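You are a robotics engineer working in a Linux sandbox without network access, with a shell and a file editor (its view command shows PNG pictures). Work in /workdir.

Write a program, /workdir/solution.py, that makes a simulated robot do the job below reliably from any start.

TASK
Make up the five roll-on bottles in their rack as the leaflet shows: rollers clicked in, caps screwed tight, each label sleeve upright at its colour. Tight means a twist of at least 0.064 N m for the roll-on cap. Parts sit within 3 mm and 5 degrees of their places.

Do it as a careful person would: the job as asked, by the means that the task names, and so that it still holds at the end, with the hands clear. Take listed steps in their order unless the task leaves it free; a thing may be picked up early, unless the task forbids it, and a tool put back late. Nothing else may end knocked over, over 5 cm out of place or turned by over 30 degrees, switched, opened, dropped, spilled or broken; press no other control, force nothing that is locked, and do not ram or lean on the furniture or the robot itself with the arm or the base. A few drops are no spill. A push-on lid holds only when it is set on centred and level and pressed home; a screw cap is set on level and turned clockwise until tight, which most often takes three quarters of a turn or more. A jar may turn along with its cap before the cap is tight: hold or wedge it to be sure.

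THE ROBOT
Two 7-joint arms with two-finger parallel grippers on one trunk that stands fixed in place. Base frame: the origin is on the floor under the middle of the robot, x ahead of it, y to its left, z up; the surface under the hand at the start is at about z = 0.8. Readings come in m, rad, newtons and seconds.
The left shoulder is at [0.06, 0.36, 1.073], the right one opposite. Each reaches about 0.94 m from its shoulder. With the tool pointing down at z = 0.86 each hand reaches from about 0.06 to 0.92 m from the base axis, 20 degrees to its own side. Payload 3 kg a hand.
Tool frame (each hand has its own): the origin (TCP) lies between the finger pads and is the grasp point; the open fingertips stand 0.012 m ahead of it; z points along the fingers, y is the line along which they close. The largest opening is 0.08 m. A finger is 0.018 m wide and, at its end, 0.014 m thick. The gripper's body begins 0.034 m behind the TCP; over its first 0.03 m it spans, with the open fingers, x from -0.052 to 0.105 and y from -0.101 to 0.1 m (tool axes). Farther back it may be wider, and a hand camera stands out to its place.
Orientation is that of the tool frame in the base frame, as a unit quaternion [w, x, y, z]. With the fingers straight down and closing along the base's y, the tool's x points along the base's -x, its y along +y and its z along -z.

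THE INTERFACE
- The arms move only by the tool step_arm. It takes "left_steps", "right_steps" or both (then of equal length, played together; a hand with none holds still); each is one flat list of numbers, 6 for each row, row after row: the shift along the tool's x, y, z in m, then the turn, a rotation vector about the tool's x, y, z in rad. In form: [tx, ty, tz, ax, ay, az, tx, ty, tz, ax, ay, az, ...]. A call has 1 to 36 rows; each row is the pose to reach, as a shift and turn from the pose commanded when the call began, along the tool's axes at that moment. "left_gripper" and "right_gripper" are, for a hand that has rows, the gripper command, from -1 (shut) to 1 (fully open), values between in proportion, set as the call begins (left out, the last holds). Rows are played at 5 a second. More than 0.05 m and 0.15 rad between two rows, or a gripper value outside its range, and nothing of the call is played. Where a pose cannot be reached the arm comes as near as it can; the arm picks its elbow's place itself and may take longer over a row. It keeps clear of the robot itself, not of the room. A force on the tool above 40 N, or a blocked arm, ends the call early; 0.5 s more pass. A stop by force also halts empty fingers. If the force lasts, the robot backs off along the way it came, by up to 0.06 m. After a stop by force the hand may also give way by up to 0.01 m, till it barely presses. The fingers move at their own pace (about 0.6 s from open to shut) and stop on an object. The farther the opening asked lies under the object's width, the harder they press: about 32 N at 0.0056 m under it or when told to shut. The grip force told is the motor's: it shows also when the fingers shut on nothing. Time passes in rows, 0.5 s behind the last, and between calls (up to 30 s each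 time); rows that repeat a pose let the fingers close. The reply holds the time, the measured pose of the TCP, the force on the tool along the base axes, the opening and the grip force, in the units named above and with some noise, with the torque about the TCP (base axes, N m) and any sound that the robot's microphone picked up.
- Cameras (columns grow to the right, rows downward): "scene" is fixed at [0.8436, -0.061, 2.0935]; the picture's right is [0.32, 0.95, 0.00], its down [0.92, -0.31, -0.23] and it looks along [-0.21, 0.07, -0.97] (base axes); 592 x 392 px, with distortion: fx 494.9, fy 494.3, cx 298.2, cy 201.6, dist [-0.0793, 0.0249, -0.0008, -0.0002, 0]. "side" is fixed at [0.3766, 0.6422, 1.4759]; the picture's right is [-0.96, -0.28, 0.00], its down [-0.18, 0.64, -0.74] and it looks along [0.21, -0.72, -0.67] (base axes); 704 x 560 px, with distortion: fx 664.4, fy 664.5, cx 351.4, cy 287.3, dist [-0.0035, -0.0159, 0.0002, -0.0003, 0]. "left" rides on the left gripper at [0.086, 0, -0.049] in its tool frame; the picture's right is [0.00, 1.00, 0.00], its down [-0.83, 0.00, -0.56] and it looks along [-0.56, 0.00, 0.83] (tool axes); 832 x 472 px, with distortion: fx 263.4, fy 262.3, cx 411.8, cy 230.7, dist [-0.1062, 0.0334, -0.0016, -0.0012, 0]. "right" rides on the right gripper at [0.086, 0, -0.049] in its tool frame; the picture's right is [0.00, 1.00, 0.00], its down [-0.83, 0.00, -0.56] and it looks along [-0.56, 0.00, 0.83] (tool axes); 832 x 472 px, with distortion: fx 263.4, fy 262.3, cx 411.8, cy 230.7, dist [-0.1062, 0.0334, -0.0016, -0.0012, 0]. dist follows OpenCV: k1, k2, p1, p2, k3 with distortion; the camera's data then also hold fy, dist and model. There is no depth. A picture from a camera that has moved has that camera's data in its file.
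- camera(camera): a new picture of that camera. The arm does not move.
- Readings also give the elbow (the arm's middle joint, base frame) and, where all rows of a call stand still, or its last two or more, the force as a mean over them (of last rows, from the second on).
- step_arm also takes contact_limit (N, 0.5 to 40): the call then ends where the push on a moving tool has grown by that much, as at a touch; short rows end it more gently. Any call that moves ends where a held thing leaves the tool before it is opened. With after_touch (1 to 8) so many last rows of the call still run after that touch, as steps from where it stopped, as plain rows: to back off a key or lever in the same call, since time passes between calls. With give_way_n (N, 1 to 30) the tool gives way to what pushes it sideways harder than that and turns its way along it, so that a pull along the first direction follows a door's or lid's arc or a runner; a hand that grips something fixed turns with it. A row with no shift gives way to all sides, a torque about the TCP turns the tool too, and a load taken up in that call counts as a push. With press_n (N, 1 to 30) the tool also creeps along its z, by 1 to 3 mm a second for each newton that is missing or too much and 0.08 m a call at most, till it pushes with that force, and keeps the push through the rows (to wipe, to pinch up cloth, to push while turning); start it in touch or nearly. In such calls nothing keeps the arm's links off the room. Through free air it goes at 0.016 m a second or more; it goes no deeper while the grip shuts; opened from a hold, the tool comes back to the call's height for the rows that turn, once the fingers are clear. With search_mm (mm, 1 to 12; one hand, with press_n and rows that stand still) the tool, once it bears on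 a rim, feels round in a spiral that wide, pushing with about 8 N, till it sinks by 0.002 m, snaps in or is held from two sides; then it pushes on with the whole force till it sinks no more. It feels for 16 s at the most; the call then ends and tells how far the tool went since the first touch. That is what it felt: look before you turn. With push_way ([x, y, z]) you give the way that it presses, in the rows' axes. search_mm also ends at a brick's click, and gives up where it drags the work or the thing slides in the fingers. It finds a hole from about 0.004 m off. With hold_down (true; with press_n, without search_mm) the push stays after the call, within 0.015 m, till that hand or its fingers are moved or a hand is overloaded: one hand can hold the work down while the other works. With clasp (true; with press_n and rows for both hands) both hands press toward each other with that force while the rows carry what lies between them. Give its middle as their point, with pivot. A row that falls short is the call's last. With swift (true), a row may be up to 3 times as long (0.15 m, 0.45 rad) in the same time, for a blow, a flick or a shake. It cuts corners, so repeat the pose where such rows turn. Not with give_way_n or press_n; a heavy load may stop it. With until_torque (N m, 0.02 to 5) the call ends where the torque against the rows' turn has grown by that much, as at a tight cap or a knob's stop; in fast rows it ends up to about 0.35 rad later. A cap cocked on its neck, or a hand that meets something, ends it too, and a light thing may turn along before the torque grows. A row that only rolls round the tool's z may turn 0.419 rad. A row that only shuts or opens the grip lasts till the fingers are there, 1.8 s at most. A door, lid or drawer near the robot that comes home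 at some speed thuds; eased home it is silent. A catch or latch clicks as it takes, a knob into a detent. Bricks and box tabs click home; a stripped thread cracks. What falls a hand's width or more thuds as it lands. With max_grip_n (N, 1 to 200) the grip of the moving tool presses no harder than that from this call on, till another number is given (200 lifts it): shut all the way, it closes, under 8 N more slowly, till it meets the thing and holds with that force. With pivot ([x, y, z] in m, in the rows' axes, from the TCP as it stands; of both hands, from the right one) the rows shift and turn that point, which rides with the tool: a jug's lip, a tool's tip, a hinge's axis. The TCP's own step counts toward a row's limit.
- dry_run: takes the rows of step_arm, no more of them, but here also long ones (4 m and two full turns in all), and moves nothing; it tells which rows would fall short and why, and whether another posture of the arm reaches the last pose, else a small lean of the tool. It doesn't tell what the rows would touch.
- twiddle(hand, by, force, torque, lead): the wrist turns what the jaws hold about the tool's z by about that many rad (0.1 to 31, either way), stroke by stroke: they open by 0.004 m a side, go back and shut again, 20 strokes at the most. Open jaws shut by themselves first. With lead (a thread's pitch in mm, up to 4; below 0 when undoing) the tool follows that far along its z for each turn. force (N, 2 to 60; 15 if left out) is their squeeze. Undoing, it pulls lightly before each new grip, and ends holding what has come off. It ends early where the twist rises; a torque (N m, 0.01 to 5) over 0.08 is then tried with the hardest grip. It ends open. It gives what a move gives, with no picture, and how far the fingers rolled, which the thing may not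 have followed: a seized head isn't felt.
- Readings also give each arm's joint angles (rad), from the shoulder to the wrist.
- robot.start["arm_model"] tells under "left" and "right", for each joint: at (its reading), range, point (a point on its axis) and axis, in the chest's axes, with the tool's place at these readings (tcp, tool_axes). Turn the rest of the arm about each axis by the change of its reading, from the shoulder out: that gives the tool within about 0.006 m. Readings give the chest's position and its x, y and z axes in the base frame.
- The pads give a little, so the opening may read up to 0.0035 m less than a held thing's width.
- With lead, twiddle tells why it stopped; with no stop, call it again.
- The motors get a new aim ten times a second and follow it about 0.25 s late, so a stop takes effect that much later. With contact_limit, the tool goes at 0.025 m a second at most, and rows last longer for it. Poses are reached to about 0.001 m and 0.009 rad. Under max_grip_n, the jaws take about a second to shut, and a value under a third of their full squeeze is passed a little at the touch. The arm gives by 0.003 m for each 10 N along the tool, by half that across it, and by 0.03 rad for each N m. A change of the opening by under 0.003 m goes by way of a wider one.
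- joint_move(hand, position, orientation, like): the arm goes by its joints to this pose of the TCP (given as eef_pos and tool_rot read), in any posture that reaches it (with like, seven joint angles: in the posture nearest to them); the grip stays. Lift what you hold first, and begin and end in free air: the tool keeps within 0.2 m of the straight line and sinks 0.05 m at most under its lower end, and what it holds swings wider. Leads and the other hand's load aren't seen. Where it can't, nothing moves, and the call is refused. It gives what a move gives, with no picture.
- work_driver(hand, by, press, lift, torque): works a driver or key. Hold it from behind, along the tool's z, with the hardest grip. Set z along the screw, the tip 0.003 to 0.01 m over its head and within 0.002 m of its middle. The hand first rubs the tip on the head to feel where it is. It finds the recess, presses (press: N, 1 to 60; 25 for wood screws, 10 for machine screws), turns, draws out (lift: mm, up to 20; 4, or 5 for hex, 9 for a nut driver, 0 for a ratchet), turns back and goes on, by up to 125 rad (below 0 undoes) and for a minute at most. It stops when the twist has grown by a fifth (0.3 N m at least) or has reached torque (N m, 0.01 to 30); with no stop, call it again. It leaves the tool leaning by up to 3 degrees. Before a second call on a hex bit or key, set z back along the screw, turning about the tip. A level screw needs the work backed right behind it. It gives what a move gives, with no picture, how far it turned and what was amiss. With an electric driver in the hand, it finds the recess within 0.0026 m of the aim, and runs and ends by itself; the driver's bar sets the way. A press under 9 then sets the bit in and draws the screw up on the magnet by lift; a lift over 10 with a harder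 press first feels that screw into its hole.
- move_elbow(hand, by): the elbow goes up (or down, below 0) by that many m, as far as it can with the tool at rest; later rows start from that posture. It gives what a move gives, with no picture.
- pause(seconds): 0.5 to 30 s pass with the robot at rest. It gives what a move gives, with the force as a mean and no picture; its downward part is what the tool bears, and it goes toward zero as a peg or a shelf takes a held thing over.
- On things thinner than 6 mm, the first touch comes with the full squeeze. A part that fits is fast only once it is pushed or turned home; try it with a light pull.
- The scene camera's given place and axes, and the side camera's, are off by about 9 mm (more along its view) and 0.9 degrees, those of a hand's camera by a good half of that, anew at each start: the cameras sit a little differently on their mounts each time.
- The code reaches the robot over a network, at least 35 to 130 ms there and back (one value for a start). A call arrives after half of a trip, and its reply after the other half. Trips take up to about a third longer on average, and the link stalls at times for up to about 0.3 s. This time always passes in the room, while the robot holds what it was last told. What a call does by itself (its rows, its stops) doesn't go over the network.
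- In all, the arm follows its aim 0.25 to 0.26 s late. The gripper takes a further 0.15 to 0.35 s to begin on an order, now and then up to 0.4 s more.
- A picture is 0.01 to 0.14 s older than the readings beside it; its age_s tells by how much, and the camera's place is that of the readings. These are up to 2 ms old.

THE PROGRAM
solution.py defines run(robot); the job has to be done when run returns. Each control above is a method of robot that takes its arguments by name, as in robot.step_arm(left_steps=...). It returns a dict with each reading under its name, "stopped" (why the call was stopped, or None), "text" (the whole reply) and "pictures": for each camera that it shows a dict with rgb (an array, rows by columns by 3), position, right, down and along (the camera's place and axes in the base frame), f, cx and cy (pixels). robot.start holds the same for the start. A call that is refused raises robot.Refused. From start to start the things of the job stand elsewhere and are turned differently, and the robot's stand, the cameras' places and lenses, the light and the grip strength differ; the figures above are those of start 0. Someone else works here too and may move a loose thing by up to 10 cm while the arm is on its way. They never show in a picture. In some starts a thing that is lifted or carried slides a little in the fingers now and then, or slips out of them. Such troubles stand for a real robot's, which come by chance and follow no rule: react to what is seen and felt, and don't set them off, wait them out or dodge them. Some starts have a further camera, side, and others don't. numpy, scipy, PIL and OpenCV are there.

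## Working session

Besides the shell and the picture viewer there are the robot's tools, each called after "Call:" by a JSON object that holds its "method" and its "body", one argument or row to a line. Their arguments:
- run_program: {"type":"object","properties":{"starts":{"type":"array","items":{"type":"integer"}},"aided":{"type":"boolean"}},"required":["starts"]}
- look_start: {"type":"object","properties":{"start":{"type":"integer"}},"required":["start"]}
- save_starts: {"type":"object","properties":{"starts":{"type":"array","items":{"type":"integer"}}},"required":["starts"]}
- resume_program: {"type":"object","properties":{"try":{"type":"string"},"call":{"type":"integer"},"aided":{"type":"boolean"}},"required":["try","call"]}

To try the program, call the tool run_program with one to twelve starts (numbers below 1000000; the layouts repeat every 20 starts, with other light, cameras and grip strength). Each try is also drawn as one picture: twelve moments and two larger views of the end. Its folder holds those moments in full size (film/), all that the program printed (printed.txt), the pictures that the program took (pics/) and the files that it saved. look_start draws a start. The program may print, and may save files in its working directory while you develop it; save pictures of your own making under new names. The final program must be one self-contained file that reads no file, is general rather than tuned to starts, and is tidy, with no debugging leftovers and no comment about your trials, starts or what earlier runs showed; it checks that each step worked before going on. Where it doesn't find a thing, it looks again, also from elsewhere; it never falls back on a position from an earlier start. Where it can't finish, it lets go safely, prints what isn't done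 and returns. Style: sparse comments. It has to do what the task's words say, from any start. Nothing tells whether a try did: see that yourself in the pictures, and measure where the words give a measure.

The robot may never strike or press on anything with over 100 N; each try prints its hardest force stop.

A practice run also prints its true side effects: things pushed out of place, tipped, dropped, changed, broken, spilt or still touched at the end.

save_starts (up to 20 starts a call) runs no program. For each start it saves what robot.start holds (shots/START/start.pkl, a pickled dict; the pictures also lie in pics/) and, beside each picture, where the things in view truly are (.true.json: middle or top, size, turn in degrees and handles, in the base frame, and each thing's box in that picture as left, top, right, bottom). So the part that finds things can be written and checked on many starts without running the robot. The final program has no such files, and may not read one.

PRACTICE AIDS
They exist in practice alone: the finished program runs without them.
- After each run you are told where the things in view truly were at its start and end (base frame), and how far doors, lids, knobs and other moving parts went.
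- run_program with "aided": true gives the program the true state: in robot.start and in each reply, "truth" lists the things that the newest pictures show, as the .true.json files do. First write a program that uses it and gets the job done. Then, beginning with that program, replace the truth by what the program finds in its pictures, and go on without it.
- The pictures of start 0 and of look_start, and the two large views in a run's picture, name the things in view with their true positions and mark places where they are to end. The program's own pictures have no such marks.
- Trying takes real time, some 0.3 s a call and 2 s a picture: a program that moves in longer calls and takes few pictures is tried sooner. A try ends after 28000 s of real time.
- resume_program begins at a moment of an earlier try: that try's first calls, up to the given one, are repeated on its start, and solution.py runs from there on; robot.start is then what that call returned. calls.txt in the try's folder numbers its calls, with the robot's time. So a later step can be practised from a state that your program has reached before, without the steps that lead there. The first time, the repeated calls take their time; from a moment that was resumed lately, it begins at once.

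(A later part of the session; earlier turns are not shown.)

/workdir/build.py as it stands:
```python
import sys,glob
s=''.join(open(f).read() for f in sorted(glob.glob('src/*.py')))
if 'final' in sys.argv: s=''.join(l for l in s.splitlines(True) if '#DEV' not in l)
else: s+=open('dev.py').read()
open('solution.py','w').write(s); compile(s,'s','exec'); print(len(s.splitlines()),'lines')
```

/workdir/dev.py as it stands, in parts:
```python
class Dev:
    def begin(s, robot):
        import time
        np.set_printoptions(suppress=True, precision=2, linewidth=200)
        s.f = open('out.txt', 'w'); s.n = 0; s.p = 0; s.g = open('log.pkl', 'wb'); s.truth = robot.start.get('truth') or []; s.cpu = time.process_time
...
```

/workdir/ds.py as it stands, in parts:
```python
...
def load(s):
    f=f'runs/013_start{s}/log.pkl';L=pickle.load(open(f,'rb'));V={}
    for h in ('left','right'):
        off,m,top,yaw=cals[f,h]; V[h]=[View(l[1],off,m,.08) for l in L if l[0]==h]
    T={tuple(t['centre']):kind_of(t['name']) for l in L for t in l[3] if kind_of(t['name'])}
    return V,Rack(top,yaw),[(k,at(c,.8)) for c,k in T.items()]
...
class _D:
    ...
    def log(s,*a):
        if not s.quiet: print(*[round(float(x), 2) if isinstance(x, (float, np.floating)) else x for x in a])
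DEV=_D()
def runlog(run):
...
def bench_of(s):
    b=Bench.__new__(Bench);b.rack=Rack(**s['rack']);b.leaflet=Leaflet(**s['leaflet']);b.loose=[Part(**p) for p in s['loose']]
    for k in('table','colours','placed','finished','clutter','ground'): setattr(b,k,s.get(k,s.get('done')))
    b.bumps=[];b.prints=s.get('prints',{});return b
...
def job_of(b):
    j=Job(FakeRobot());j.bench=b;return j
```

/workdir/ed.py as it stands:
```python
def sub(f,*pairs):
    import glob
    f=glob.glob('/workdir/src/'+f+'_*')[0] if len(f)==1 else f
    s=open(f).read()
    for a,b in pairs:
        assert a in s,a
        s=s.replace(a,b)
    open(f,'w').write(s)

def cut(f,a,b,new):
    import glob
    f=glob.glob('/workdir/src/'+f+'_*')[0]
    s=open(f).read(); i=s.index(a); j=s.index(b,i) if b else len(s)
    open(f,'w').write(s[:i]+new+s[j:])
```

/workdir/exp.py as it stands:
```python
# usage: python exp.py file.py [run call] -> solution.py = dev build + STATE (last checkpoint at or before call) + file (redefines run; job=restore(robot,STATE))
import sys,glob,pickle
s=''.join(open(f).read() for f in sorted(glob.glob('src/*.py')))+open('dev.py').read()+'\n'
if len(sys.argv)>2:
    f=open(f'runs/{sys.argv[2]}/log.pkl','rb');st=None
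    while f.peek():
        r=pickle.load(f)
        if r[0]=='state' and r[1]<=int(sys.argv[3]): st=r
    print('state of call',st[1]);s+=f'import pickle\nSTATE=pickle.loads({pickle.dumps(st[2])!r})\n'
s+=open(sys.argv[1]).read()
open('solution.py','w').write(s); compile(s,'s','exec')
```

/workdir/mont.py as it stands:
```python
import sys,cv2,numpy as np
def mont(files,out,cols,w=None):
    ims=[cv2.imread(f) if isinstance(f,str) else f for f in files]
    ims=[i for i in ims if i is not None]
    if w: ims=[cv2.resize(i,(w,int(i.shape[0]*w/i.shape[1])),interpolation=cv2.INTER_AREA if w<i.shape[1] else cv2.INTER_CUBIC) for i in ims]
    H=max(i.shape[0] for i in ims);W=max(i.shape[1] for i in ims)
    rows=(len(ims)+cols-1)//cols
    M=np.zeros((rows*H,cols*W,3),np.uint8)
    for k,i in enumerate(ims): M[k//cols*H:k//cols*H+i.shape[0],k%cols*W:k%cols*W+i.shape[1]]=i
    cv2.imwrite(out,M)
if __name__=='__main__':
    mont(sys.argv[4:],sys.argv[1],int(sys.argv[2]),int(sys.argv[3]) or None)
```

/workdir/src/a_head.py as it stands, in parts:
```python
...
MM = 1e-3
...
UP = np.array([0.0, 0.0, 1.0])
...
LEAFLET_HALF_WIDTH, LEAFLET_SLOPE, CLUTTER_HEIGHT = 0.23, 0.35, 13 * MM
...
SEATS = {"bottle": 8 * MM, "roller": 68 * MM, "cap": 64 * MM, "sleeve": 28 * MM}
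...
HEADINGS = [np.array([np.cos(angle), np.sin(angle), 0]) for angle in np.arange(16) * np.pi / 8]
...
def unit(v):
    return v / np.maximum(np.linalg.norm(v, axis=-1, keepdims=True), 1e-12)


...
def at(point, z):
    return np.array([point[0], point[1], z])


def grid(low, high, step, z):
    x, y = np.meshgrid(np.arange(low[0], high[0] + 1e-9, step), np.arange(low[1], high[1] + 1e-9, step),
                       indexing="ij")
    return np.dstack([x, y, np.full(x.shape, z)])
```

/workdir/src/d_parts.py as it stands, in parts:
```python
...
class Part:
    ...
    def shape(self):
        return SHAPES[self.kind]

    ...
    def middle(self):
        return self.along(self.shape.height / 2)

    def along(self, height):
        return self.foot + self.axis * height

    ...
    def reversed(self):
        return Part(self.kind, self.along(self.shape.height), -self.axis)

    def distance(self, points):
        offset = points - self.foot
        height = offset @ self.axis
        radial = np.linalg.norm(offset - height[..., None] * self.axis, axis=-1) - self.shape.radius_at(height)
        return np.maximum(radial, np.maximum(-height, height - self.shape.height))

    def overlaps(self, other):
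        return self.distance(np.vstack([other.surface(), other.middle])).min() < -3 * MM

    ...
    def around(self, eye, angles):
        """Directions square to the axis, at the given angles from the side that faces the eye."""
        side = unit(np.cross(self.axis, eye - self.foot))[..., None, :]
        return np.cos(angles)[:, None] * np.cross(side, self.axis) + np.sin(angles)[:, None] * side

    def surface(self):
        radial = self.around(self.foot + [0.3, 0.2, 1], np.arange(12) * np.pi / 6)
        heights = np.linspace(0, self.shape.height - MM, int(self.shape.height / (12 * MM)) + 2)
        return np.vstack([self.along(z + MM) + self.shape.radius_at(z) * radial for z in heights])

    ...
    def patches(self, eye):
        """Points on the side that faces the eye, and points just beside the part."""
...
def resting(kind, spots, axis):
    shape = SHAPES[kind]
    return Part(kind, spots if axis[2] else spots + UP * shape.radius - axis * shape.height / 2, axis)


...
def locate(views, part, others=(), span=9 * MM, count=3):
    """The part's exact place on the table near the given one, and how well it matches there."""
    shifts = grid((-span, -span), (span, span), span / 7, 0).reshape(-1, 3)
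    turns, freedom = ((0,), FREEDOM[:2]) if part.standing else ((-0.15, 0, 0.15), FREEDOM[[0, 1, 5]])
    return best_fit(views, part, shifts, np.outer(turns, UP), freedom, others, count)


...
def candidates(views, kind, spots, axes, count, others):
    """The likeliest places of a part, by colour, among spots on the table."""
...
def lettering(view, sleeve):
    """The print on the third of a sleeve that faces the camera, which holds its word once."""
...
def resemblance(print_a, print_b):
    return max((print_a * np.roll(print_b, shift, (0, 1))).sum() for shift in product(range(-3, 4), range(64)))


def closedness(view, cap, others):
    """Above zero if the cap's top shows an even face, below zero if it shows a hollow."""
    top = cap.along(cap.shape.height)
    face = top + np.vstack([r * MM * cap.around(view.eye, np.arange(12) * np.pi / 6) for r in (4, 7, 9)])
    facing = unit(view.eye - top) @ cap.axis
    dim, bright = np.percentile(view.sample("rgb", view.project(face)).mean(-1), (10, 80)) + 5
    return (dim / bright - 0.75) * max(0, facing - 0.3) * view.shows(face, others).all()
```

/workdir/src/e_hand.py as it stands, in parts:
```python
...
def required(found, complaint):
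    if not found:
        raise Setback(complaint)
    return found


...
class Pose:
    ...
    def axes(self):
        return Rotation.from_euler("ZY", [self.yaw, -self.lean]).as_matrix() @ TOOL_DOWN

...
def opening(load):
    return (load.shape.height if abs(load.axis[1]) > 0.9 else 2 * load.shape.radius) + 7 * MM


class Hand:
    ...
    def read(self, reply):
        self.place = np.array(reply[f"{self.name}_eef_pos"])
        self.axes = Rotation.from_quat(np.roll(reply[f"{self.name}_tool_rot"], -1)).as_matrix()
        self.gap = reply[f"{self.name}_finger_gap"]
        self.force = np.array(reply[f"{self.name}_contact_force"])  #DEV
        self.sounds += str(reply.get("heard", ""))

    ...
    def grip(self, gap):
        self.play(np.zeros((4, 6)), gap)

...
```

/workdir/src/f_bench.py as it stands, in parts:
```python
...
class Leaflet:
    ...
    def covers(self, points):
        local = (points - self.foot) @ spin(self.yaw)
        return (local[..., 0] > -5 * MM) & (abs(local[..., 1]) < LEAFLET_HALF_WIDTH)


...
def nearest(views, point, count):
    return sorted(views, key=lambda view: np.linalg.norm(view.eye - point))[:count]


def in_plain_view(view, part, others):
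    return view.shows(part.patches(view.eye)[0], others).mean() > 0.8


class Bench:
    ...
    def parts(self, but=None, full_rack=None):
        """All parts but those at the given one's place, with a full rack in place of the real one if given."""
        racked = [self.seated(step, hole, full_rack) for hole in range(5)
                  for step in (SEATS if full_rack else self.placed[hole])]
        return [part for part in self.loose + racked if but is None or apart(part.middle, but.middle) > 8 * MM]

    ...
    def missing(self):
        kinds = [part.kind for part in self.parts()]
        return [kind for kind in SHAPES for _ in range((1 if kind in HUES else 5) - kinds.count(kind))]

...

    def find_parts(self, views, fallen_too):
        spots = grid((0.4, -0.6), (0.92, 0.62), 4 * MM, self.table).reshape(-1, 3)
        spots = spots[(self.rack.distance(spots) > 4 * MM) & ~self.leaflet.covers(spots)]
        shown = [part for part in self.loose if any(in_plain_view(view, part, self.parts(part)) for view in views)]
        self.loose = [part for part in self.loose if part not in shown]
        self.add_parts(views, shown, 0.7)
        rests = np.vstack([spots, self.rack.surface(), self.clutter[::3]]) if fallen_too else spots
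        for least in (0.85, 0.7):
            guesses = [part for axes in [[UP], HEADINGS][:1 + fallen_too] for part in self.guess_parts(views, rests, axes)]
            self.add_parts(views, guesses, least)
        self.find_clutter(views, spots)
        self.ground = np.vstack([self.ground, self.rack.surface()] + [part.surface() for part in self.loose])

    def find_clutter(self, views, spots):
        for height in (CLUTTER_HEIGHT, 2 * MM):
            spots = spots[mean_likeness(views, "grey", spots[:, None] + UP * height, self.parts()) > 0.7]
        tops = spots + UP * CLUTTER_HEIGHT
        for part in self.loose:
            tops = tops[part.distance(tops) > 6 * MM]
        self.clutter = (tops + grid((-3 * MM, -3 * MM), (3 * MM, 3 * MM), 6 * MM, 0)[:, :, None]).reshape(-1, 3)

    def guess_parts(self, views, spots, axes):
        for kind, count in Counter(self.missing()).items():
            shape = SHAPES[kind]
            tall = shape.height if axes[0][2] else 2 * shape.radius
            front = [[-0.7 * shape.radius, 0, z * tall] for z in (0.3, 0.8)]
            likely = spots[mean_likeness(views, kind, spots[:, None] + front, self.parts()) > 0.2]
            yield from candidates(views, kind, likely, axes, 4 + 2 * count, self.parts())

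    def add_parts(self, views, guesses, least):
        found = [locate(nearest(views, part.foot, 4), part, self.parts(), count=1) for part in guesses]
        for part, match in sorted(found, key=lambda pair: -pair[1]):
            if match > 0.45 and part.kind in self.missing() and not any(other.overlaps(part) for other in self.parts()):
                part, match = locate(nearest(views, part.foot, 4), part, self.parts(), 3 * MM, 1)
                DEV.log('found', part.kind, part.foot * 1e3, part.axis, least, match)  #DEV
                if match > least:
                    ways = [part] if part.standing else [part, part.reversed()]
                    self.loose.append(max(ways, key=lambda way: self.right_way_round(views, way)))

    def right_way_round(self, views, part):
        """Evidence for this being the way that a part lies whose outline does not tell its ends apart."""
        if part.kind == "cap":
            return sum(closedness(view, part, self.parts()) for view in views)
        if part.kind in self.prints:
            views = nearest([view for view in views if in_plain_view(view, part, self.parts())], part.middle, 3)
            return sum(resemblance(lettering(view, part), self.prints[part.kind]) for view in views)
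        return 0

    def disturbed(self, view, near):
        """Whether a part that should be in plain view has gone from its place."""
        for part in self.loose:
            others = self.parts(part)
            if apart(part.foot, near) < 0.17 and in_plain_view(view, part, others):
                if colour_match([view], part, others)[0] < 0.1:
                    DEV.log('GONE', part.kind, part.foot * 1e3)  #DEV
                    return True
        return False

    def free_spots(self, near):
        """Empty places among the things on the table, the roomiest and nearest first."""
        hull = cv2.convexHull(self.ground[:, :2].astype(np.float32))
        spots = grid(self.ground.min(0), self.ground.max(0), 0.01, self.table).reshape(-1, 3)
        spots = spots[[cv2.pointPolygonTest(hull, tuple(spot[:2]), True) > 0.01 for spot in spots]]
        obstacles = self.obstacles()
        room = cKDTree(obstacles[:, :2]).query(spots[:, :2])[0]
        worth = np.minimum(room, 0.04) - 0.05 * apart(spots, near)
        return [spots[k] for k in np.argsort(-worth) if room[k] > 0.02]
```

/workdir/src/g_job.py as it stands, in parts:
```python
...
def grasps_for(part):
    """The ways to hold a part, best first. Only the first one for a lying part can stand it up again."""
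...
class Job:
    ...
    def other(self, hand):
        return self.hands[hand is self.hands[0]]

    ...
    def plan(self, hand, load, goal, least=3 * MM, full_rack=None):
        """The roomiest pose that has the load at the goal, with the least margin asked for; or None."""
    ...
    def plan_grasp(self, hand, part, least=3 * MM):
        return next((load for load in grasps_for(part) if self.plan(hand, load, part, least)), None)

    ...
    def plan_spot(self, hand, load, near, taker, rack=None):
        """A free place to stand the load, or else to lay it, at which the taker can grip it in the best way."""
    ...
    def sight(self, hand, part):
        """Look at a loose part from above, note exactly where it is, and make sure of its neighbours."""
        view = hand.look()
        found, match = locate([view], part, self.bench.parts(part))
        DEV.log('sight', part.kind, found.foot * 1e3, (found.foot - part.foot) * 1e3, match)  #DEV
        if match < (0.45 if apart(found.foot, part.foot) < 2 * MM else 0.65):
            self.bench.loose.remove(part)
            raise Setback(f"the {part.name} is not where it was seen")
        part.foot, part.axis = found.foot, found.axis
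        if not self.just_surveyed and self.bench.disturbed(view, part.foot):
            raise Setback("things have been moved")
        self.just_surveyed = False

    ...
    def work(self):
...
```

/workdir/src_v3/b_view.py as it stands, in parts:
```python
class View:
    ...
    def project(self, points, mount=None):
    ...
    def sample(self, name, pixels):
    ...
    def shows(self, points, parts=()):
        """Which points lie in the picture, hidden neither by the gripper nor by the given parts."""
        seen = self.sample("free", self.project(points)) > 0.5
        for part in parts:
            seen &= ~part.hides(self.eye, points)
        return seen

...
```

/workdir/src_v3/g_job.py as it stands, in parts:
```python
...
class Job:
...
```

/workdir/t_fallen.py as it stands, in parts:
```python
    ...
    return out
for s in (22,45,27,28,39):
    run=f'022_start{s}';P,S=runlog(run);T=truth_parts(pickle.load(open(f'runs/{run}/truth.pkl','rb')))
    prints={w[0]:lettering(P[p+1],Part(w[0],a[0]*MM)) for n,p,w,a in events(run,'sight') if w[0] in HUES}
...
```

```bash
cd /workdir && cat > tmp/a.py <<'E'
exec(open('ed.py').read())
cut('f','        rests = np.vstack','        self.ground = np','''        self.find_clutter(views, spots)
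        if fallen_too:
            self.add_parts(views, self.guess_fallen(views, spots), 0.85)
        for least in (0.85, 0.7):
            self.add_parts(views, self.guess_parts(views, spots, [UP]), least)
''') if 0 else 0
sub('f',("self.rack.surface(), self.clutter[::3]])","self.rack.surface()])"),
("yield from candidates(views, kind, likely, axes, 4 + 2 * count, self.parts())","yield from candidates(views, kind, likely, axes, 4 + 2 * count + len(axes) // 2, self.parts() if axes[0][2] else ())"))
E
python - < tmp/a.py; sed -i 's/for s in (22,45,27,28,39):/import sys\nfor s in sys.argv[1:]:/' t_fallen.py; (timeout 560 python -u - 22 45 39 < t_fallen.py > tmp/f1.txt 2>&1 &  timeout 560 python -u - 27 28 < t_fallen.py > tmp/f2.txt 2>&1; wait); cat tmp/f1.txt tmp/f2.txt
```

```text
22 0 True missing ['bottle', 'roller', 'cap'] 64s
     blue [733.  22. 841.] err [ 0. -0.  0.] head 0 0 m 0.91 
     roller [690. 165. 808.] err [ 0. -0. -0.] head -52 90 m 0.88 
     bottle [ 486. -565.  812.] err [-178. -545.    0.] head 90 90 m 0.87 
22 1 True missing ['bottle', 'cap'] 41s
     roller [652. -69. 808.] err [ 0.  0. -0.] head 157 90 m 0.91 
     blue [733.  22. 841.] err [ 0. -0.  0.] head 0 0 m 0.94 
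     roller [690. 165. 808.] err [ 0. -0. -0.] head -52 90 m 0.89 
     bottle [655. -13. 812.] err [-9.  7.  0.] head -38 90 m 0.71 
22 2 True missing [] 28s
     cap [ 579. -240.  812.] err [0. 0. 0.] head 91 90 m 1.00 ev 0.00 0.00
     roller [652. -69. 808.] err [ 0. -0. -0.] head 156 90 m 0.98 
     blue [733.  22. 841.] err [ 0. -0.  0.] head 0 0 m 0.97 
     roller [690. 165. 808.] err [ 0. -0. -0.] head -52 90 m 0.95 
     bottle [665. -21. 812.] err [ 1. -1.  0.] head -39 90 m 1.02 
     bottle [774. 103. 812.] err [-2.  0.  0.] head 90 90 m 0.72 
45 0 True missing ['bottle', 'bottle', 'roller'] 48s
     cap [ 711. -114.  844.] err [ 1. -1.  0.] head 0 0 m 1.02 
     cap [ 613. -229.  812.] err [ 0. -0.  0.] head 61 90 m 1.02 ev 0.00 -0.01
     roller [658.  10. 808.] err [-0. -0.  0.] head -78 90 m 0.96 
     green [666.  97. 815.] err [ 0. -0. -0.] head 172 90 m 0.93 ev 2.29 1.50
45 1 True missing ['bottle', 'bottle', 'roller', 'roller'] 45s
     cap [ 613. -229.  812.] err [ 0. -0.  0.] head -119 90 m 1.08 ev 0.03 0.00
     cap [ 711. -114.  844.] err [ 1. -1.  0.] head 0 0 m 1.00 
     green [667.  97. 815.] err [ 1. -0. -0.] head 171 90 m 0.92 ev 2.25 1.25
45 2 True missing ['bottle', 'bottle', 'roller'] 39s
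     cap [ 613. -229.  812.] err [ 0. -0.  0.] head 61 90 m 1.08 ev 0.00 -0.01
     roller [658.   9. 808.] err [-0. -1.  0.] head -79 90 m 1.03 
     cap [ 711. -114.  844.] err [ 1. -1.  0.] head 0 0 m 0.99 
     green [666.  97. 815.] err [ 0. -0. -0.] head 172 90 m 0.96 ev 2.24 1.27
39 0 True missing ['cap'] 31s
     cap [657. -55. 812.] err [-0.  1.  0.] head -64 90 m 1.07 ev 0.00 -0.29
     roller [696.  -3. 836.] err [-0. -0.  0.] head -95 90 m 1.04 
     blue [702. 153. 841.] err [0. 0. 0.] head 0 0 m 0.97 
     roller [674. 193. 808.] err [ 0. -0. -0.] head -49 90 m 0.92 
     bottle [ 492. -157.  812.] err [-136. -360.    0.] head 90 90 m 0.78 
39 1 True missing [] 22s
     cap [657. -55. 812.] err [-0.  1.  0.] head -64 90 m 1.04 ev 0.00 -0.41
     roller [696.  -3. 836.] err [-0. -0.  0.] head -94 90 m 0.98 
     bottle [627. 203. 812.] err [-1.  0.  0.] head -177 90 m 0.93 
     cap [704.  24. 844.] err [-0.  0.  0.] head 0 0 m 0.92 
     blue [702. 153. 841.] err [0. 0. 0.] head 0 0 m 0.89 
     roller [674. 193. 808.] err [ 0.  0. -0.] head -49 90 m 0.98 
39 2 True missing [] 22s
     cap [656. -56. 812.] err [-1.  0.  0.] head -64 90 m 1.06 ev -0.01 -0.42
     roller [695.  -3. 836.] err [-1. -0.  0.] head -95 90 m 1.03 
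     bottle [627. 203. 812.] err [-1.  0.  0.] head -177 90 m 1.02 
     blue [702. 153. 841.] err [-0.  0.  0.] head 0 0 m 0.99 
     roller [674. 193. 808.] err [ 0. -0. -0.] head -49 90 m 1.13 
     cap [704.  24. 844.] err [-0. -0.  0.] head 0 0 m 0.90 
27 0 True missing ['cap'] 47s
     roller [643. -53. 808.] err [ 0. -0. -0.] head 148 90 m 0.97 
     roller [659. 124. 808.] err [ 1. -1. -0.] head 172 90 m 0.94 
27 1 True missing ['cap'] 43s
     roller [644. -54. 808.] err [ 1. -1. -0.] head 148 90 m 1.01 
     roller [659. 125. 808.] err [ 1. -0. -0.] head 171 90 m 0.89 
27 2 True missing [] 34s
     cap [686. -90. 812.] err [ 1. -0.  0.] head -93 90 m 0.95 ev -0.01 -0.31
     roller [643. -54. 808.] err [ 0. -1. -0.] head 148 90 m 0.98 
     roller [659. 125. 808.] err [ 1. -0. -0.] head 172 90 m 0.87 
28 0 True missing ['bottle'] 40s
     bottle [739.  25. 840.] err [1. 0. 0.] head -89 90 m 1.05 
     purple [715. -53. 841.] err [0. 0. 0.] head 0 0 m 0.98 
     roller [663.  59. 808.] err [ 0. -0.  0.] head 47 90 m 0.97 
     roller [ 767. -169.  808.] err [-0. -1.  0.] head -132 90 m 0.76 
28 1 True missing ['roller'] 46s
     bottle [738.  25. 840.] err [0. 0. 0.] head -88 90 m 1.03 
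     roller [663.  59. 808.] err [ 0. -0.  0.] head 46 90 m 0.97 
     purple [715. -53. 841.] err [0. 0. 0.] head 0 0 m 0.91 
     bottle [703. -21. 812.] err [-35. -46. -28.] head 91 90 m 0.71 
28 2 True missing ['bottle', 'bottle'] 37s
     purple [716. -53. 841.] err [1. 0. 0.] head 0 0 m 0.95 
     roller [663.  59. 808.] err [ 0. -0.  0.] head 46 90 m 0.97 
     roller [455. 562. 808.] err [-298.  386.   -4.] head 41 0 m 0.70 
```

```bash
cd /workdir && cat > tmp/a.py <<'E'
exec(open('ds.py').read())
for s,c,h in ((22,(579,-240),91),(45,(613,-229),-119),(39,(657,-55),-64),(27,(686,-90),-93)):
    P,S=runlog(f'022_start{s}');b=bench_of(S[-1][1]);h=np.radians(h)
    cap=resting('cap',at(np.array(c)*MM,b.table),np.array([np.cos(h),np.sin(h),0]))
    cap=locate(nearest(P[-24:],cap.middle,4),cap,b.parts(),3*MM)[0]
    for name,q in (('closed',cap),('open',cap.reversed())):
        out=[]
        for v in P[-24:]:
            top=q.along(q.shape.height);f=unit(v.eye-top)@q.axis
            face=top+np.vstack([r*MM*q.around(v.eye,np.arange(12)*np.pi/6) for r in (2.5,5,7.5)])
            sh=v.shows(face,b.parts())
            if f>.3 and sh.mean()>.7:
                g=v.sample('rgb',v.project(face[sh])).mean(-1);side=v.sample('rgb',v.project(q.patches(v.eye)[0])).mean(-1)
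                d,br=np.percentile(g,(10,90))
                out.append('f%.1f %d/%d s%d'%(f,d,br,np.percentile(side,20)))
        print(s,name,' | '.join(out))
E
python - < tmp/a.py
```

```text
22 closed f0.5 9/14 s26
22 open f0.4 4/17 s21 | f0.4 6/19 s31
45 closed f0.4 38/53 s43 | f0.7 23/29 s46 | f0.6 21/32 s45
45 open f0.6 5/11 s31 | f0.5 3/8 s23 | f0.5 3/6 s29
39 closed f0.4 20/32 s24
39 open f0.8 4/12 s0 | f0.5 3/21 s22 | f0.6 3/14 s27 | f0.4 4/25 s25 | f0.4 3/21 s25 | f0.9 5/20 s52 | f0.7 5/12 s25 | f0.6 3/11 s24 | f0.9 6/15 s42 | f0.8 3/11 s26 | f0.6 6/14 s23 | f0.6 2/12 s26 | f0.4 5/29 s29
27 closed f0.4 26/43 s16 | f0.3 34/58 s18
27 open f0.4 3/28 s24 | f0.5 2/16 s29 | f0.3 7/29 s28 | f0.3 7/32 s22 | f0.8 5/16 s26 | f0.4 3/25 s16 | f0.5 3/12 s28 | f0.8 6/16 s24 | f0.7 3/12 s23 | f0.4 3/26 s21 | f0.6 3/13 s26 | f0.3 8/33 s29
```

```bash
cd /workdir && cat > tmp/a.py <<'E'
exec(open('ed.py').read())
sub('d',("for r in (4, 7, 9)])","for r in (2.5, 5, 7.5)])"),("(10, 80)) + 5","(10, 90)) + 0.5"),("dim / bright - 0.75","dim / bright - 0.55"))
cut('f','    def find_parts(self','    def find_clutter','''    def inset(self, spots):
        """How far the spots lie inside the stretch of table on which things have stood."""
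        hull = cv2.convexHull(self.ground[:, :2].astype(np.float32))
        return np.array([cv2.pointPolygonTest(hull, tuple(spot[:2]), True) for spot in spots])

    def find_parts(self, views, fallen_too):
        spots = grid((0.4, -0.6), (0.92, 0.62), 4 * MM, self.table).reshape(-1, 3)
        spots = spots[(self.rack.distance(spots) > 4 * MM) & ~self.leaflet.covers(spots)]
        shown = [part for part in self.loose if any(in_plain_view(view, part, self.parts(part)) for view in views)]
        self.loose = [part for part in self.loose if part not in shown]
        self.add_parts(views, shown, 0.7)
        searches = [(spots, [UP])]
        if fallen_too and self.missing():
            near = spots[(self.inset(spots) > -0.03) & (cKDTree(self.clutter).query(spots)[0] > CLUTTER_HEIGHT + MM)]
            searches += [(self.rack.surface(), [UP]), (np.vstack([near, self.rack.surface()]), HEADINGS)]
        for least in (0.85, 0.7):
            self.add_parts(views, [part for search in searches for part in self.guess_parts(views, *search)], least)
        if not fallen_too or "cap" not in self.missing():
            self.find_clutter(views, spots)
        self.ground = np.vstack([self.ground, self.rack.surface()] + [part.surface() for part in self.loose])

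''')
cut('f','    def add_parts(self','    def disturbed','''    def add_parts(self, views, guesses, least):
        found = [locate(nearest(views, part.foot, 4), part, self.parts(), count=1) for part in guesses]
        for part, match in sorted(found, key=lambda pair: -pair[1]):
            if match > 0.45 and part.kind in self.missing() and self.has_place_for(part):
                part, match = locate(nearest(views, part.foot, 4), part, self.parts(), 3 * MM, 1)
                DEV.log('found', part.kind, part.foot * 1e3, part.axis, least, match)  #DEV
                if match > least + 0.04 * (not part.standing):
                    self.loose.append(part.reversed() if self.lies_other_way(views, part) else part)

    def has_place_for(self, part):
        clear = part.middle[2] > self.rack.top[2] or self.rack.distance(part.middle) > part.shape.radius - 3 * MM
        return clear and not any(other.overlaps(part) for other in self.parts())

    def lies_other_way(self, views, part):
        """Tell the ends of a lying cap apart by its hollow, and those of a sleeve by its print."""
        def evidence(way):
            if part.kind == "cap":
                return sum(closedness(view, way, others) for view in views)
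            clear = nearest([view for view in views if in_plain_view(view, way, others)], way.middle, 3)
            return sum(resemblance(lettering(view, way), self.prints[way.kind]) for view in clear) / 10

        others, two_faced = self.parts(part), part.kind == "cap" or part.kind in self.prints
        return two_faced and not part.standing and evidence(part.reversed()) > evidence(part) + 0.01

''')
sub('f',("""        hull = cv2.convexHull(self.ground[:, :2].astype(np.float32))
        spots = grid(self.ground.min""","""        spots = grid(self.ground.min"""),("spots[[cv2.pointPolygonTest(hull, tuple(spot[:2]), True) > 0.01 for spot in spots]]","spots[self.inset(spots) > 0.01]"))
sub('g',("""        part.foot, part.axis = found.foot, found.axis
""","""        mistaken = self.bench.lies_other_way([view], found)
        found = found.reversed() if mistaken else found
        part.foot, part.axis = found.foot, found.axis
        required(not mistaken, f"the {part.name} lies the other way round")
"""))
sub('d',("""    shifts = grid((-span, -span), (span, span), span / 7, 0).reshape(-1, 3)
""","""    shifts = grid((-span, -span), (span, span), span / 7, 0).reshape(-1, 3)
    shifts += np.outer(shifts @ part.axis, part.axis) * part.shape.height / 0.07
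"""))
E
python - < tmp/a.py; sed -i "s/,'ev %.2f %.2f'.*$/)/" t_fallen.py; (timeout 560 python -u - 22 45 39 < t_fallen.py > tmp/f1.txt 2>&1 &  timeout 560 python -u - 27 28 < t_fallen.py > tmp/f2.txt 2>&1; wait); cat tmp/f1.txt tmp/f2.txt
```

```text
22 0 True missing ['bottle'] 31s
     cap [ 579. -241.  812.] err [ 0. -1.  0.] head 91 90 m 1.02
     roller [652. -69. 808.] err [ 0.  0. -0.] head 156 90 m 0.97
     blue [733.  22. 841.] err [ 0. -0.  0.] head 0 0 m 0.91
     bottle [665. -20. 812.] err [ 1. -0.  0.] head -39 90 m 0.97
     roller [690. 165. 808.] err [ 0. -0. -0.] head -52 90 m 0.89
22 1 True missing ['bottle'] 29s
     cap [ 579. -240.  812.] err [ 0. -0.  0.] head 91 90 m 1.00
     blue [733.  22. 841.] err [ 0. -0.  0.] head 0 0 m 0.94
     roller [652. -69. 808.] err [ 0.  0. -0.] head 156 90 m 0.91
     roller [690. 165. 808.] err [ 0. -0. -0.] head -52 90 m 0.90
     bottle [665. -21. 812.] err [ 1. -1.  0.] head -39 90 m 0.84
22 2 True missing ['bottle'] 29s
     roller [652. -69. 808.] err [ 0. -0. -0.] head 156 90 m 0.98
     cap [ 579. -240.  812.] err [0. 0. 0.] head 91 90 m 1.00
     blue [733.  22. 841.] err [ 0. -0.  0.] head 0 0 m 0.97
     bottle [665. -21. 812.] err [ 1. -1.  0.] head -39 90 m 1.02
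     roller [690. 165. 808.] err [ 0. -0. -0.] head -52 90 m 0.95
45 0 True missing ['bottle', 'bottle', 'roller'] 41s
     cap [ 711. -114.  844.] err [ 1. -1.  0.] head 0 0 m 1.02
     cap [ 613. -229.  812.] err [ 0. -0.  0.] head -119 90 m 1.02
     roller [658.  10. 808.] err [-0. -0.  0.] head -78 90 m 0.98
     green [666.  97. 815.] err [ 0. -0. -0.] head 172 90 m 0.91
45 1 True missing ['bottle', 'bottle', 'roller'] 36s
     cap [ 613. -229.  812.] err [ 0. -0.  0.] head -119 90 m 1.08
     cap [ 711. -114.  844.] err [ 1. -1.  0.] head 0 0 m 1.00
     green [667.  97. 815.] err [ 1. -0. -0.] head 171 90 m 0.94
     roller [658.   9. 808.] err [ 0. -1.  0.] head -79 90 m 1.06
45 2 True missing ['bottle', 'bottle', 'roller'] 29s
     cap [ 613. -229.  812.] err [ 0. -0.  0.] head -119 90 m 1.08
     roller [658.   9. 808.] err [-0. -1.  0.] head -79 90 m 1.04
     cap [ 711. -114.  844.] err [ 1. -1.  0.] head 0 0 m 0.99
     green [666.  97. 815.] err [ 0. -0. -0.] head 172 90 m 0.96
39 0 True missing [] 24s
     cap [657. -55. 812.] err [-0.  1.  0.] head -64 90 m 1.07
     roller [696.  -3. 836.] err [-0. -0.  0.] head -95 90 m 1.04
     bottle [627. 203. 812.] err [-1.  0.  0.] head -177 90 m 0.97
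     blue [702. 153. 841.] err [0. 0. 0.] head 0 0 m 0.97
     roller [674. 193. 808.] err [ 0. -0. -0.] head -50 90 m 1.04
     cap [704.  24. 844.] err [-0. -0.  0.] head 0 0 m 0.93
39 1 True missing [] 19s
     cap [657. -55. 812.] err [-0.  1.  0.] head -64 90 m 1.04
     roller [696.  -3. 836.] err [-0. -0.  0.] head -94 90 m 0.98
     bottle [627. 203. 812.] err [-1.  0.  0.] head -177 90 m 0.92
     cap [704.  24. 844.] err [-0.  0.  0.] head 0 0 m 0.92
     blue [702. 153. 841.] err [0. 0. 0.] head 0 0 m 0.89
     roller [674. 193. 808.] err [ 0.  0. -0.] head -50 90 m 0.98
39 2 True missing [] 19s
     cap [656. -56. 812.] err [-1.  0.  0.] head -64 90 m 1.06
     roller [695.  -3. 836.] err [-1. -0.  0.] head -95 90 m 1.02
     bottle [627. 203. 812.] err [-1.  0.  0.] head -177 90 m 1.02
     blue [702. 153. 841.] err [-0.  0.  0.] head 0 0 m 0.99
     roller [674. 193. 808.] err [ 0. -0. -0.] head -49 90 m 1.13
     cap [704.  24. 844.] err [-0. -0.  0.] head 0 0 m 0.90
27 0 True missing [] 21s
     roller [643. -53. 808.] err [ 0. -0. -0.] head 148 90 m 0.97
     cap [685. -90. 812.] err [ 0. -0.  0.] head -92 90 m 0.95
     roller [659. 124. 808.] err [ 1. -1. -0.] head 172 90 m 0.94
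27 1 True missing [] 28s
     roller [644. -54. 808.] err [ 1. -1. -0.] head 148 90 m 1.01
     cap [686. -91. 812.] err [ 1. -1.  0.] head -93 90 m 0.98
     roller [659. 125. 808.] err [ 1. -0. -0.] head 171 90 m 0.90
27 2 True missing [] 29s
     cap [686. -90. 812.] err [ 1. -0.  0.] head -93 90 m 0.95
     roller [643. -54. 808.] err [ 0. -1. -0.] head 148 90 m 0.95
     roller [659. 125. 808.] err [ 1. -0. -0.] head 172 90 m 0.90
28 0 True missing ['bottle'] 29s
     bottle [739.  25. 840.] err [1. 0. 0.] head -89 90 m 1.05
     purple [715. -53. 841.] err [0. 0. 0.] head 0 0 m 0.98
     roller [663.  59. 808.] err [ 0. -0.  0.] head 47 90 m 1.01
     roller [ 767. -168.  808.] err [ 0. -0.  0.] head 59 90 m 0.97
28 1 True missing ['bottle'] 35s
     bottle [738.  25. 840.] err [0. 0. 0.] head -88 90 m 1.04
     roller [ 768. -168.  808.] err [ 1. -0.  0.] head 60 90 m 1.04
     roller [663.  59. 808.] err [ 0. -0.  0.] head 46 90 m 0.96
     purple [715. -53. 841.] err [0. 0. 0.] head 0 0 m 0.91
28 2 True missing ['bottle', 'bottle'] 29s
     purple [716. -53. 841.] err [1. 0. 0.] head 0 0 m 0.95
     roller [663.  59. 808.] err [ 0. -0.  0.] head 46 90 m 0.93
     roller [ 768. -168.  808.] err [ 1. -0.  0.] head 62 90 m 1.04
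```

```bash
cd /workdir; cat > tmp/a.py <<'E'
exec(open('ds.py').read())
DEV.quiet=True
import sys
for s in sys.argv[1:]:
    run=f'022_start{s}';P,S=runlog(run)
    b=bench_of(S[-1][1]);V=P[-8:];b.find_parts(V,True);j=job_of(b)
    for p in list(b.loose):
        if not p.standing or p.foot[2]>b.table+MM:
            print(s,p.kind,(p.middle*1e3).round(),p.axis)
            for h in j.hands:
                t0=time.time();l=j.plan_grasp(h,p) or j.plan_grasp(h,p,.5*MM)
                if not l: print('     ',h.name,'no grasp');continue
                q=j.plan(h,l,p,0)
                try:
                    g=j.plan_spot(h,l,p.foot,h);b.loose.remove(p);l2=grasps_for(g)[0];q2=j.plan(h,l2,g)
                    txt=f'-> {(g.middle*1e3).round()} {g.axis} then yaw {q2.yaw:.2f} lean {q2.lean:.2f}'
                    if not g.standing:
                        g2=j.plan_spot(h,l2,g.foot,h);q3=j.plan(h,l2,g2);txt+=f' -> {(g2.foot*1e3).round()} yaw {q3.yaw:.2f} lean {q3.lean:.2f}'
                except Setback as e: txt=str(e)
                if p not in b.loose: b.loose.append(p)
                print('     ',h.name,l.axis,'yaw %.2f lean %.2f'%(q.yaw,q.lean),txt,'%.1fs'%(time.time()-t0))
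E
(timeout 500 python -u - 22 45 < tmp/a.py > tmp/f1.txt 2>&1 &  timeout 500 python -u - 27 28 39 < tmp/a.py > tmp/f2.txt 2>&1; wait); cat tmp/f1.txt tmp/f2.txt
```

```text
22 roller [652. -69. 808.] [-0.91  0.41  0.  ]
      left [-1.  0. -0.] yaw -3.56 lean 0.00 -> [ 657. -108.  808.] [-0.71 -0.71  0.  ] then yaw -2.36 lean -0.94 -> [ 657. -118.  800.] yaw -0.00 lean 0.63 5.9s
      right [-1.  0. -0.] yaw 2.72 lean 0.00 -> [537. 132. 808.] [-0.71  0.71  0.  ] then yaw 2.36 lean -0.94 -> [607. 132. 800.] yaw 0.63 lean 0.63 12.8s
22 cap [ 579. -240.  812.] [-0.01  1.    0.  ]
      left no grasp
      right no grasp
22 blue [733.  22. 841.] [0. 0. 1.]
      left [-0.  0. -1.] yaw -0.00 lean 0.00 -> [647. 142. 813.] [0. 0. 1.] then yaw -0.10 lean 0.00 0.0s
      right [-0.  0. -1.] yaw 0.00 lean 0.00 -> [647. 142. 813.] [0. 0. 1.] then yaw -0.10 lean 0.00 0.0s
22 bottle [665. -21. 812.] [ 0.78 -0.63  0.  ]
      left [-0.94  0.    0.34] yaw -0.68 lean 0.35 -> [547. 202. 812.] [-0.71 -0.71  0.  ] then yaw -2.36 lean -0.94 -> [557. 212. 800.] yaw 0.00 lean 0.63 7.5s
      right [-0.94  0.    0.34] yaw -0.68 lean 0.35 -> [ 657. -168.  812.] [-0.71  0.71  0.  ] then yaw 2.36 lean -0.94 -> [ 687. -198.  800.] yaw -0.52 lean 0.63 5.3s
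22 roller [690. 165. 808.] [ 0.62 -0.78  0.  ]
      left no grasp
      right no grasp
45 cap [ 613. -229.  812.] [-0.48 -0.88  0.  ]
      left [-0.94  0.    0.34] yaw -2.08 lean 0.35 -> [691. 238. 812.] [0. 1. 0.] then yaw 1.57 lean -0.94 -> [691. 218. 800.] yaw 0.00 lean 0.63 12.2s
      right [ 1.  0. -0.] yaw 1.07 lean 0.00 -> [ 661. -252.  812.] [-0. -1.  0.] then yaw -1.57 lean -0.94 -> [ 661. -252.  800.] yaw 0.52 lean 0.63 0.2s
45 roller [658.   9. 808.] [ 0.18 -0.98  0.  ]
      left [0. 1. 0.] yaw -2.96 lean 0.00 -> [681. 198. 808.] [0.38 0.92 0.  ] then yaw 1.18 lean -0.94 -> [681. 188. 800.] yaw 0.10 lean 0.63 2.6s
      right [0. 1. 0.] yaw 3.33 lean 0.00 -> [601. 198. 808.] [-1.  0.  0.] then yaw 3.14 lean -0.94 -> [601. 198. 800.] yaw -0.52 lean 0.63 0.3s
45 cap [ 711. -114.  844.] [0. 0. 1.]
      left [-0.2   0.   -0.98] yaw 0.00 lean 0.20 -> [ 601. -122.  816.] [0. 0. 1.] then yaw -0.84 lean 0.00 0.2s
      right [-0.  0. -1.] yaw 0.00 lean 0.00 -> [ 741. -202.  816.] [0. 0. 1.] then yaw -0.42 lean 0.00 0.1s
45 green [666.  97. 815.] [-0.99  0.14  0.  ]
      left [-1.  0. -0.] yaw -3.28 lean 0.00 -> [681. 238. 815.] [0. 1. 0.] then yaw 1.57 lean -0.94 -> [681. 228. 800.] yaw 0.10 lean 0.63 6.1s
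      right [-1.  0. -0.] yaw 3.00 lean 0.00 -> [571. 188. 815.] [-0.92  0.38  0.  ] then yaw 2.75 lean -0.94 -> [581. 198. 800.] yaw 0.00 lean 0.63 0.7s
27 cap [686. -90. 812.] [-0.05 -1.    0.  ]
      left no grasp
      right no grasp
27 roller [643. -54. 808.] [-0.85  0.53  0.  ]
      left [0. 1. 0.] yaw 1.02 lean 0.00 -> [ 628. -130.  808.] [-0.71 -0.71  0.  ] then yaw -2.36 lean -0.94 -> [ 628. -130.  800.] yaw 0.10 lean 0.63 0.2s
      right [0. 1. 0.] yaw 1.02 lean 0.00 -> [ 588. -160.  808.] [-0.92  0.38  0.  ] then yaw 2.75 lean -0.94 -> [ 598. -160.  800.] yaw 0.00 lean 0.63 2.9s
27 roller [659. 125. 808.] [-0.99  0.15  0.  ]
      left [ 0. -1.  0.] yaw -1.72 lean 0.00 -> [558. 200. 808.] [-0.71 -0.71  0.  ] then yaw -2.36 lean -0.94 -> [548. 190. 800.] yaw 0.31 lean 0.63 1.0s
      right [0. 1. 0.] yaw 1.42 lean 0.00 -> [ 588. -160.  808.] [-0.92  0.38  0.  ] then yaw 2.75 lean -0.94 -> [ 598. -160.  800.] yaw 0.00 lean 0.63 5.4s
28 purple [716. -53. 841.] [0. 0. 1.]
      left [-0.  0. -1.] yaw 0.00 lean 0.00 -> [656. -56. 813.] [0. 0. 1.] then yaw 0.00 lean 0.00 0.0s
      right [-0.  0. -1.] yaw 0.00 lean 0.00 -> [656. -56. 813.] [0. 0. 1.] then yaw 0.00 lean 0.00 0.0s
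28 roller [663.  59. 808.] [0.7  0.72 0.  ]
      left [0. 1. 0.] yaw -0.77 lean 0.00 -> [636. 274. 808.] [0.38 0.92 0.  ] then yaw 1.18 lean -0.94 -> [636. 264. 800.] yaw -2.41 lean 0.63 11.5s
      right [0. 1. 0.] yaw -0.77 lean 0.00 -> [556. 214. 808.] [-0.92  0.38  0.  ] then yaw 2.75 lean -0.94 -> [566. 214. 800.] yaw -0.10 lean 0.63 8.3s
28 roller [ 768. -168.  808.] [0.47 0.88 0.  ]
      left no grasp
      right no grasp
39 cap [656. -56. 812.] [ 0.44 -0.9   0.  ]
      left [-1.  0. -0.] yaw -1.11 lean 0.00 -> [623.  -8. 812.] [-0.92 -0.38  0.  ] then yaw -2.75 lean -0.94 -> [633.  -8. 800.] yaw 0.10 lean 0.63 0.2s
      right [-1.  0. -0.] yaw -1.11 lean 0.00 -> [603. -68. 812.] [-0.92  0.38  0.  ] then yaw 2.75 lean -0.94 -> [613. -78. 800.] yaw 0.73 lean 0.63 0.4s
39 roller [695.  -3. 836.] [-0.09 -1.    0.  ]
      left [-1.  0. -0.] yaw -1.66 lean 0.00 -> [603. -28. 808.] [-0.71 -0.71  0.  ] then yaw -2.36 lean -0.94 -> [603. -28. 800.] yaw -0.21 lean 0.63 0.5s
      right [ 1.  0. -0.] yaw 1.48 lean 0.00 -> [593. -48. 808.] [-0.92  0.38  0.  ] then yaw 2.75 lean -0.94 -> [593. -48. 800.] yaw -0.10 lean 0.63 0.7s
39 bottle [627. 203. 812.] [-1.   -0.04  0.  ]
      left no grasp
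      right no grasp
39 blue [702. 153. 841.] [0. 0. 1.]
      left [-0.  0. -1.] yaw 0.00 lean 0.00 -> [663. 262. 813.] [0. 0. 1.] then yaw -0.42 lean 0.00 0.0s
      right [-0.2   0.   -0.98] yaw 0.00 lean 0.20 -> [613. 152. 813.] [0. 0. 1.] then yaw -0.73 lean 0.00 0.2s
39 roller [674. 193. 808.] [ 0.66 -0.76  0.  ]
      left no grasp
      right no grasp
39 cap [704.  24. 844.] [0. 0. 1.]
      left [-0.  0. -1.] yaw 1.15 lean 0.00 -> [623.  -8. 816.] [0. 0. 1.] then yaw 0.10 lean 0.00 0.1s
      right [-0.  0. -1.] yaw 1.15 lean 0.00 -> [623.  -8. 816.] [0. 0. 1.] then yaw 0.10 lean 0.00 0.1s
```

```bash
cd /workdir && cat > tmp/e3.py <<'E'

def run(robot):
    DEV.begin(robot)
    rng = np.random.default_rng(int(abs(robot.start['left_eef_pos'][1]) * 1e6) + int(robot.start['pictures']['left']['f'] * 100))
    when = {s: int(rng.integers(0, 5)) for s in SEATS}; count = Counter(); pending = []
    insert, follow = Job.insert, Hand.follow
    def my_insert(self, hand, step, hole):
        if count[step] == when[step]: pending.append(1)
        count[step] += 1
        return insert(self, hand, step, hole)
    def my_follow(self, poses, gap=None, **o):
        if pending and self.load and len(poses) > 5:
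            pending.clear(); k = int(rng.integers(1, len(poses) - 4))
            follow(self, poses[:k]); load = self.load
            DEV.log('DROP', load.kind, self.place * 1e3)
            follow(self, poses[k:], opening(load))
            self.grip(0)
        return follow(self, poses, gap, **o)
    Job.insert, Hand.follow = my_insert, my_follow
    Job(robot).work()
E
python build.py >/dev/null; python lint.py; python exp.py tmp/e3.py
```

```text
unused globals {'SLEEVE', 'hole', 'restore', 'run'}
unused attrs {'cpu', '__init__'}
unknown attrs set()
long lines [140, 141, 275, 367, 926, 985, 1194, 1497, 1499, 1505, 1508, 1509, 1513, 1514, 1515, 1516, 1517, 1526, 1528]
```

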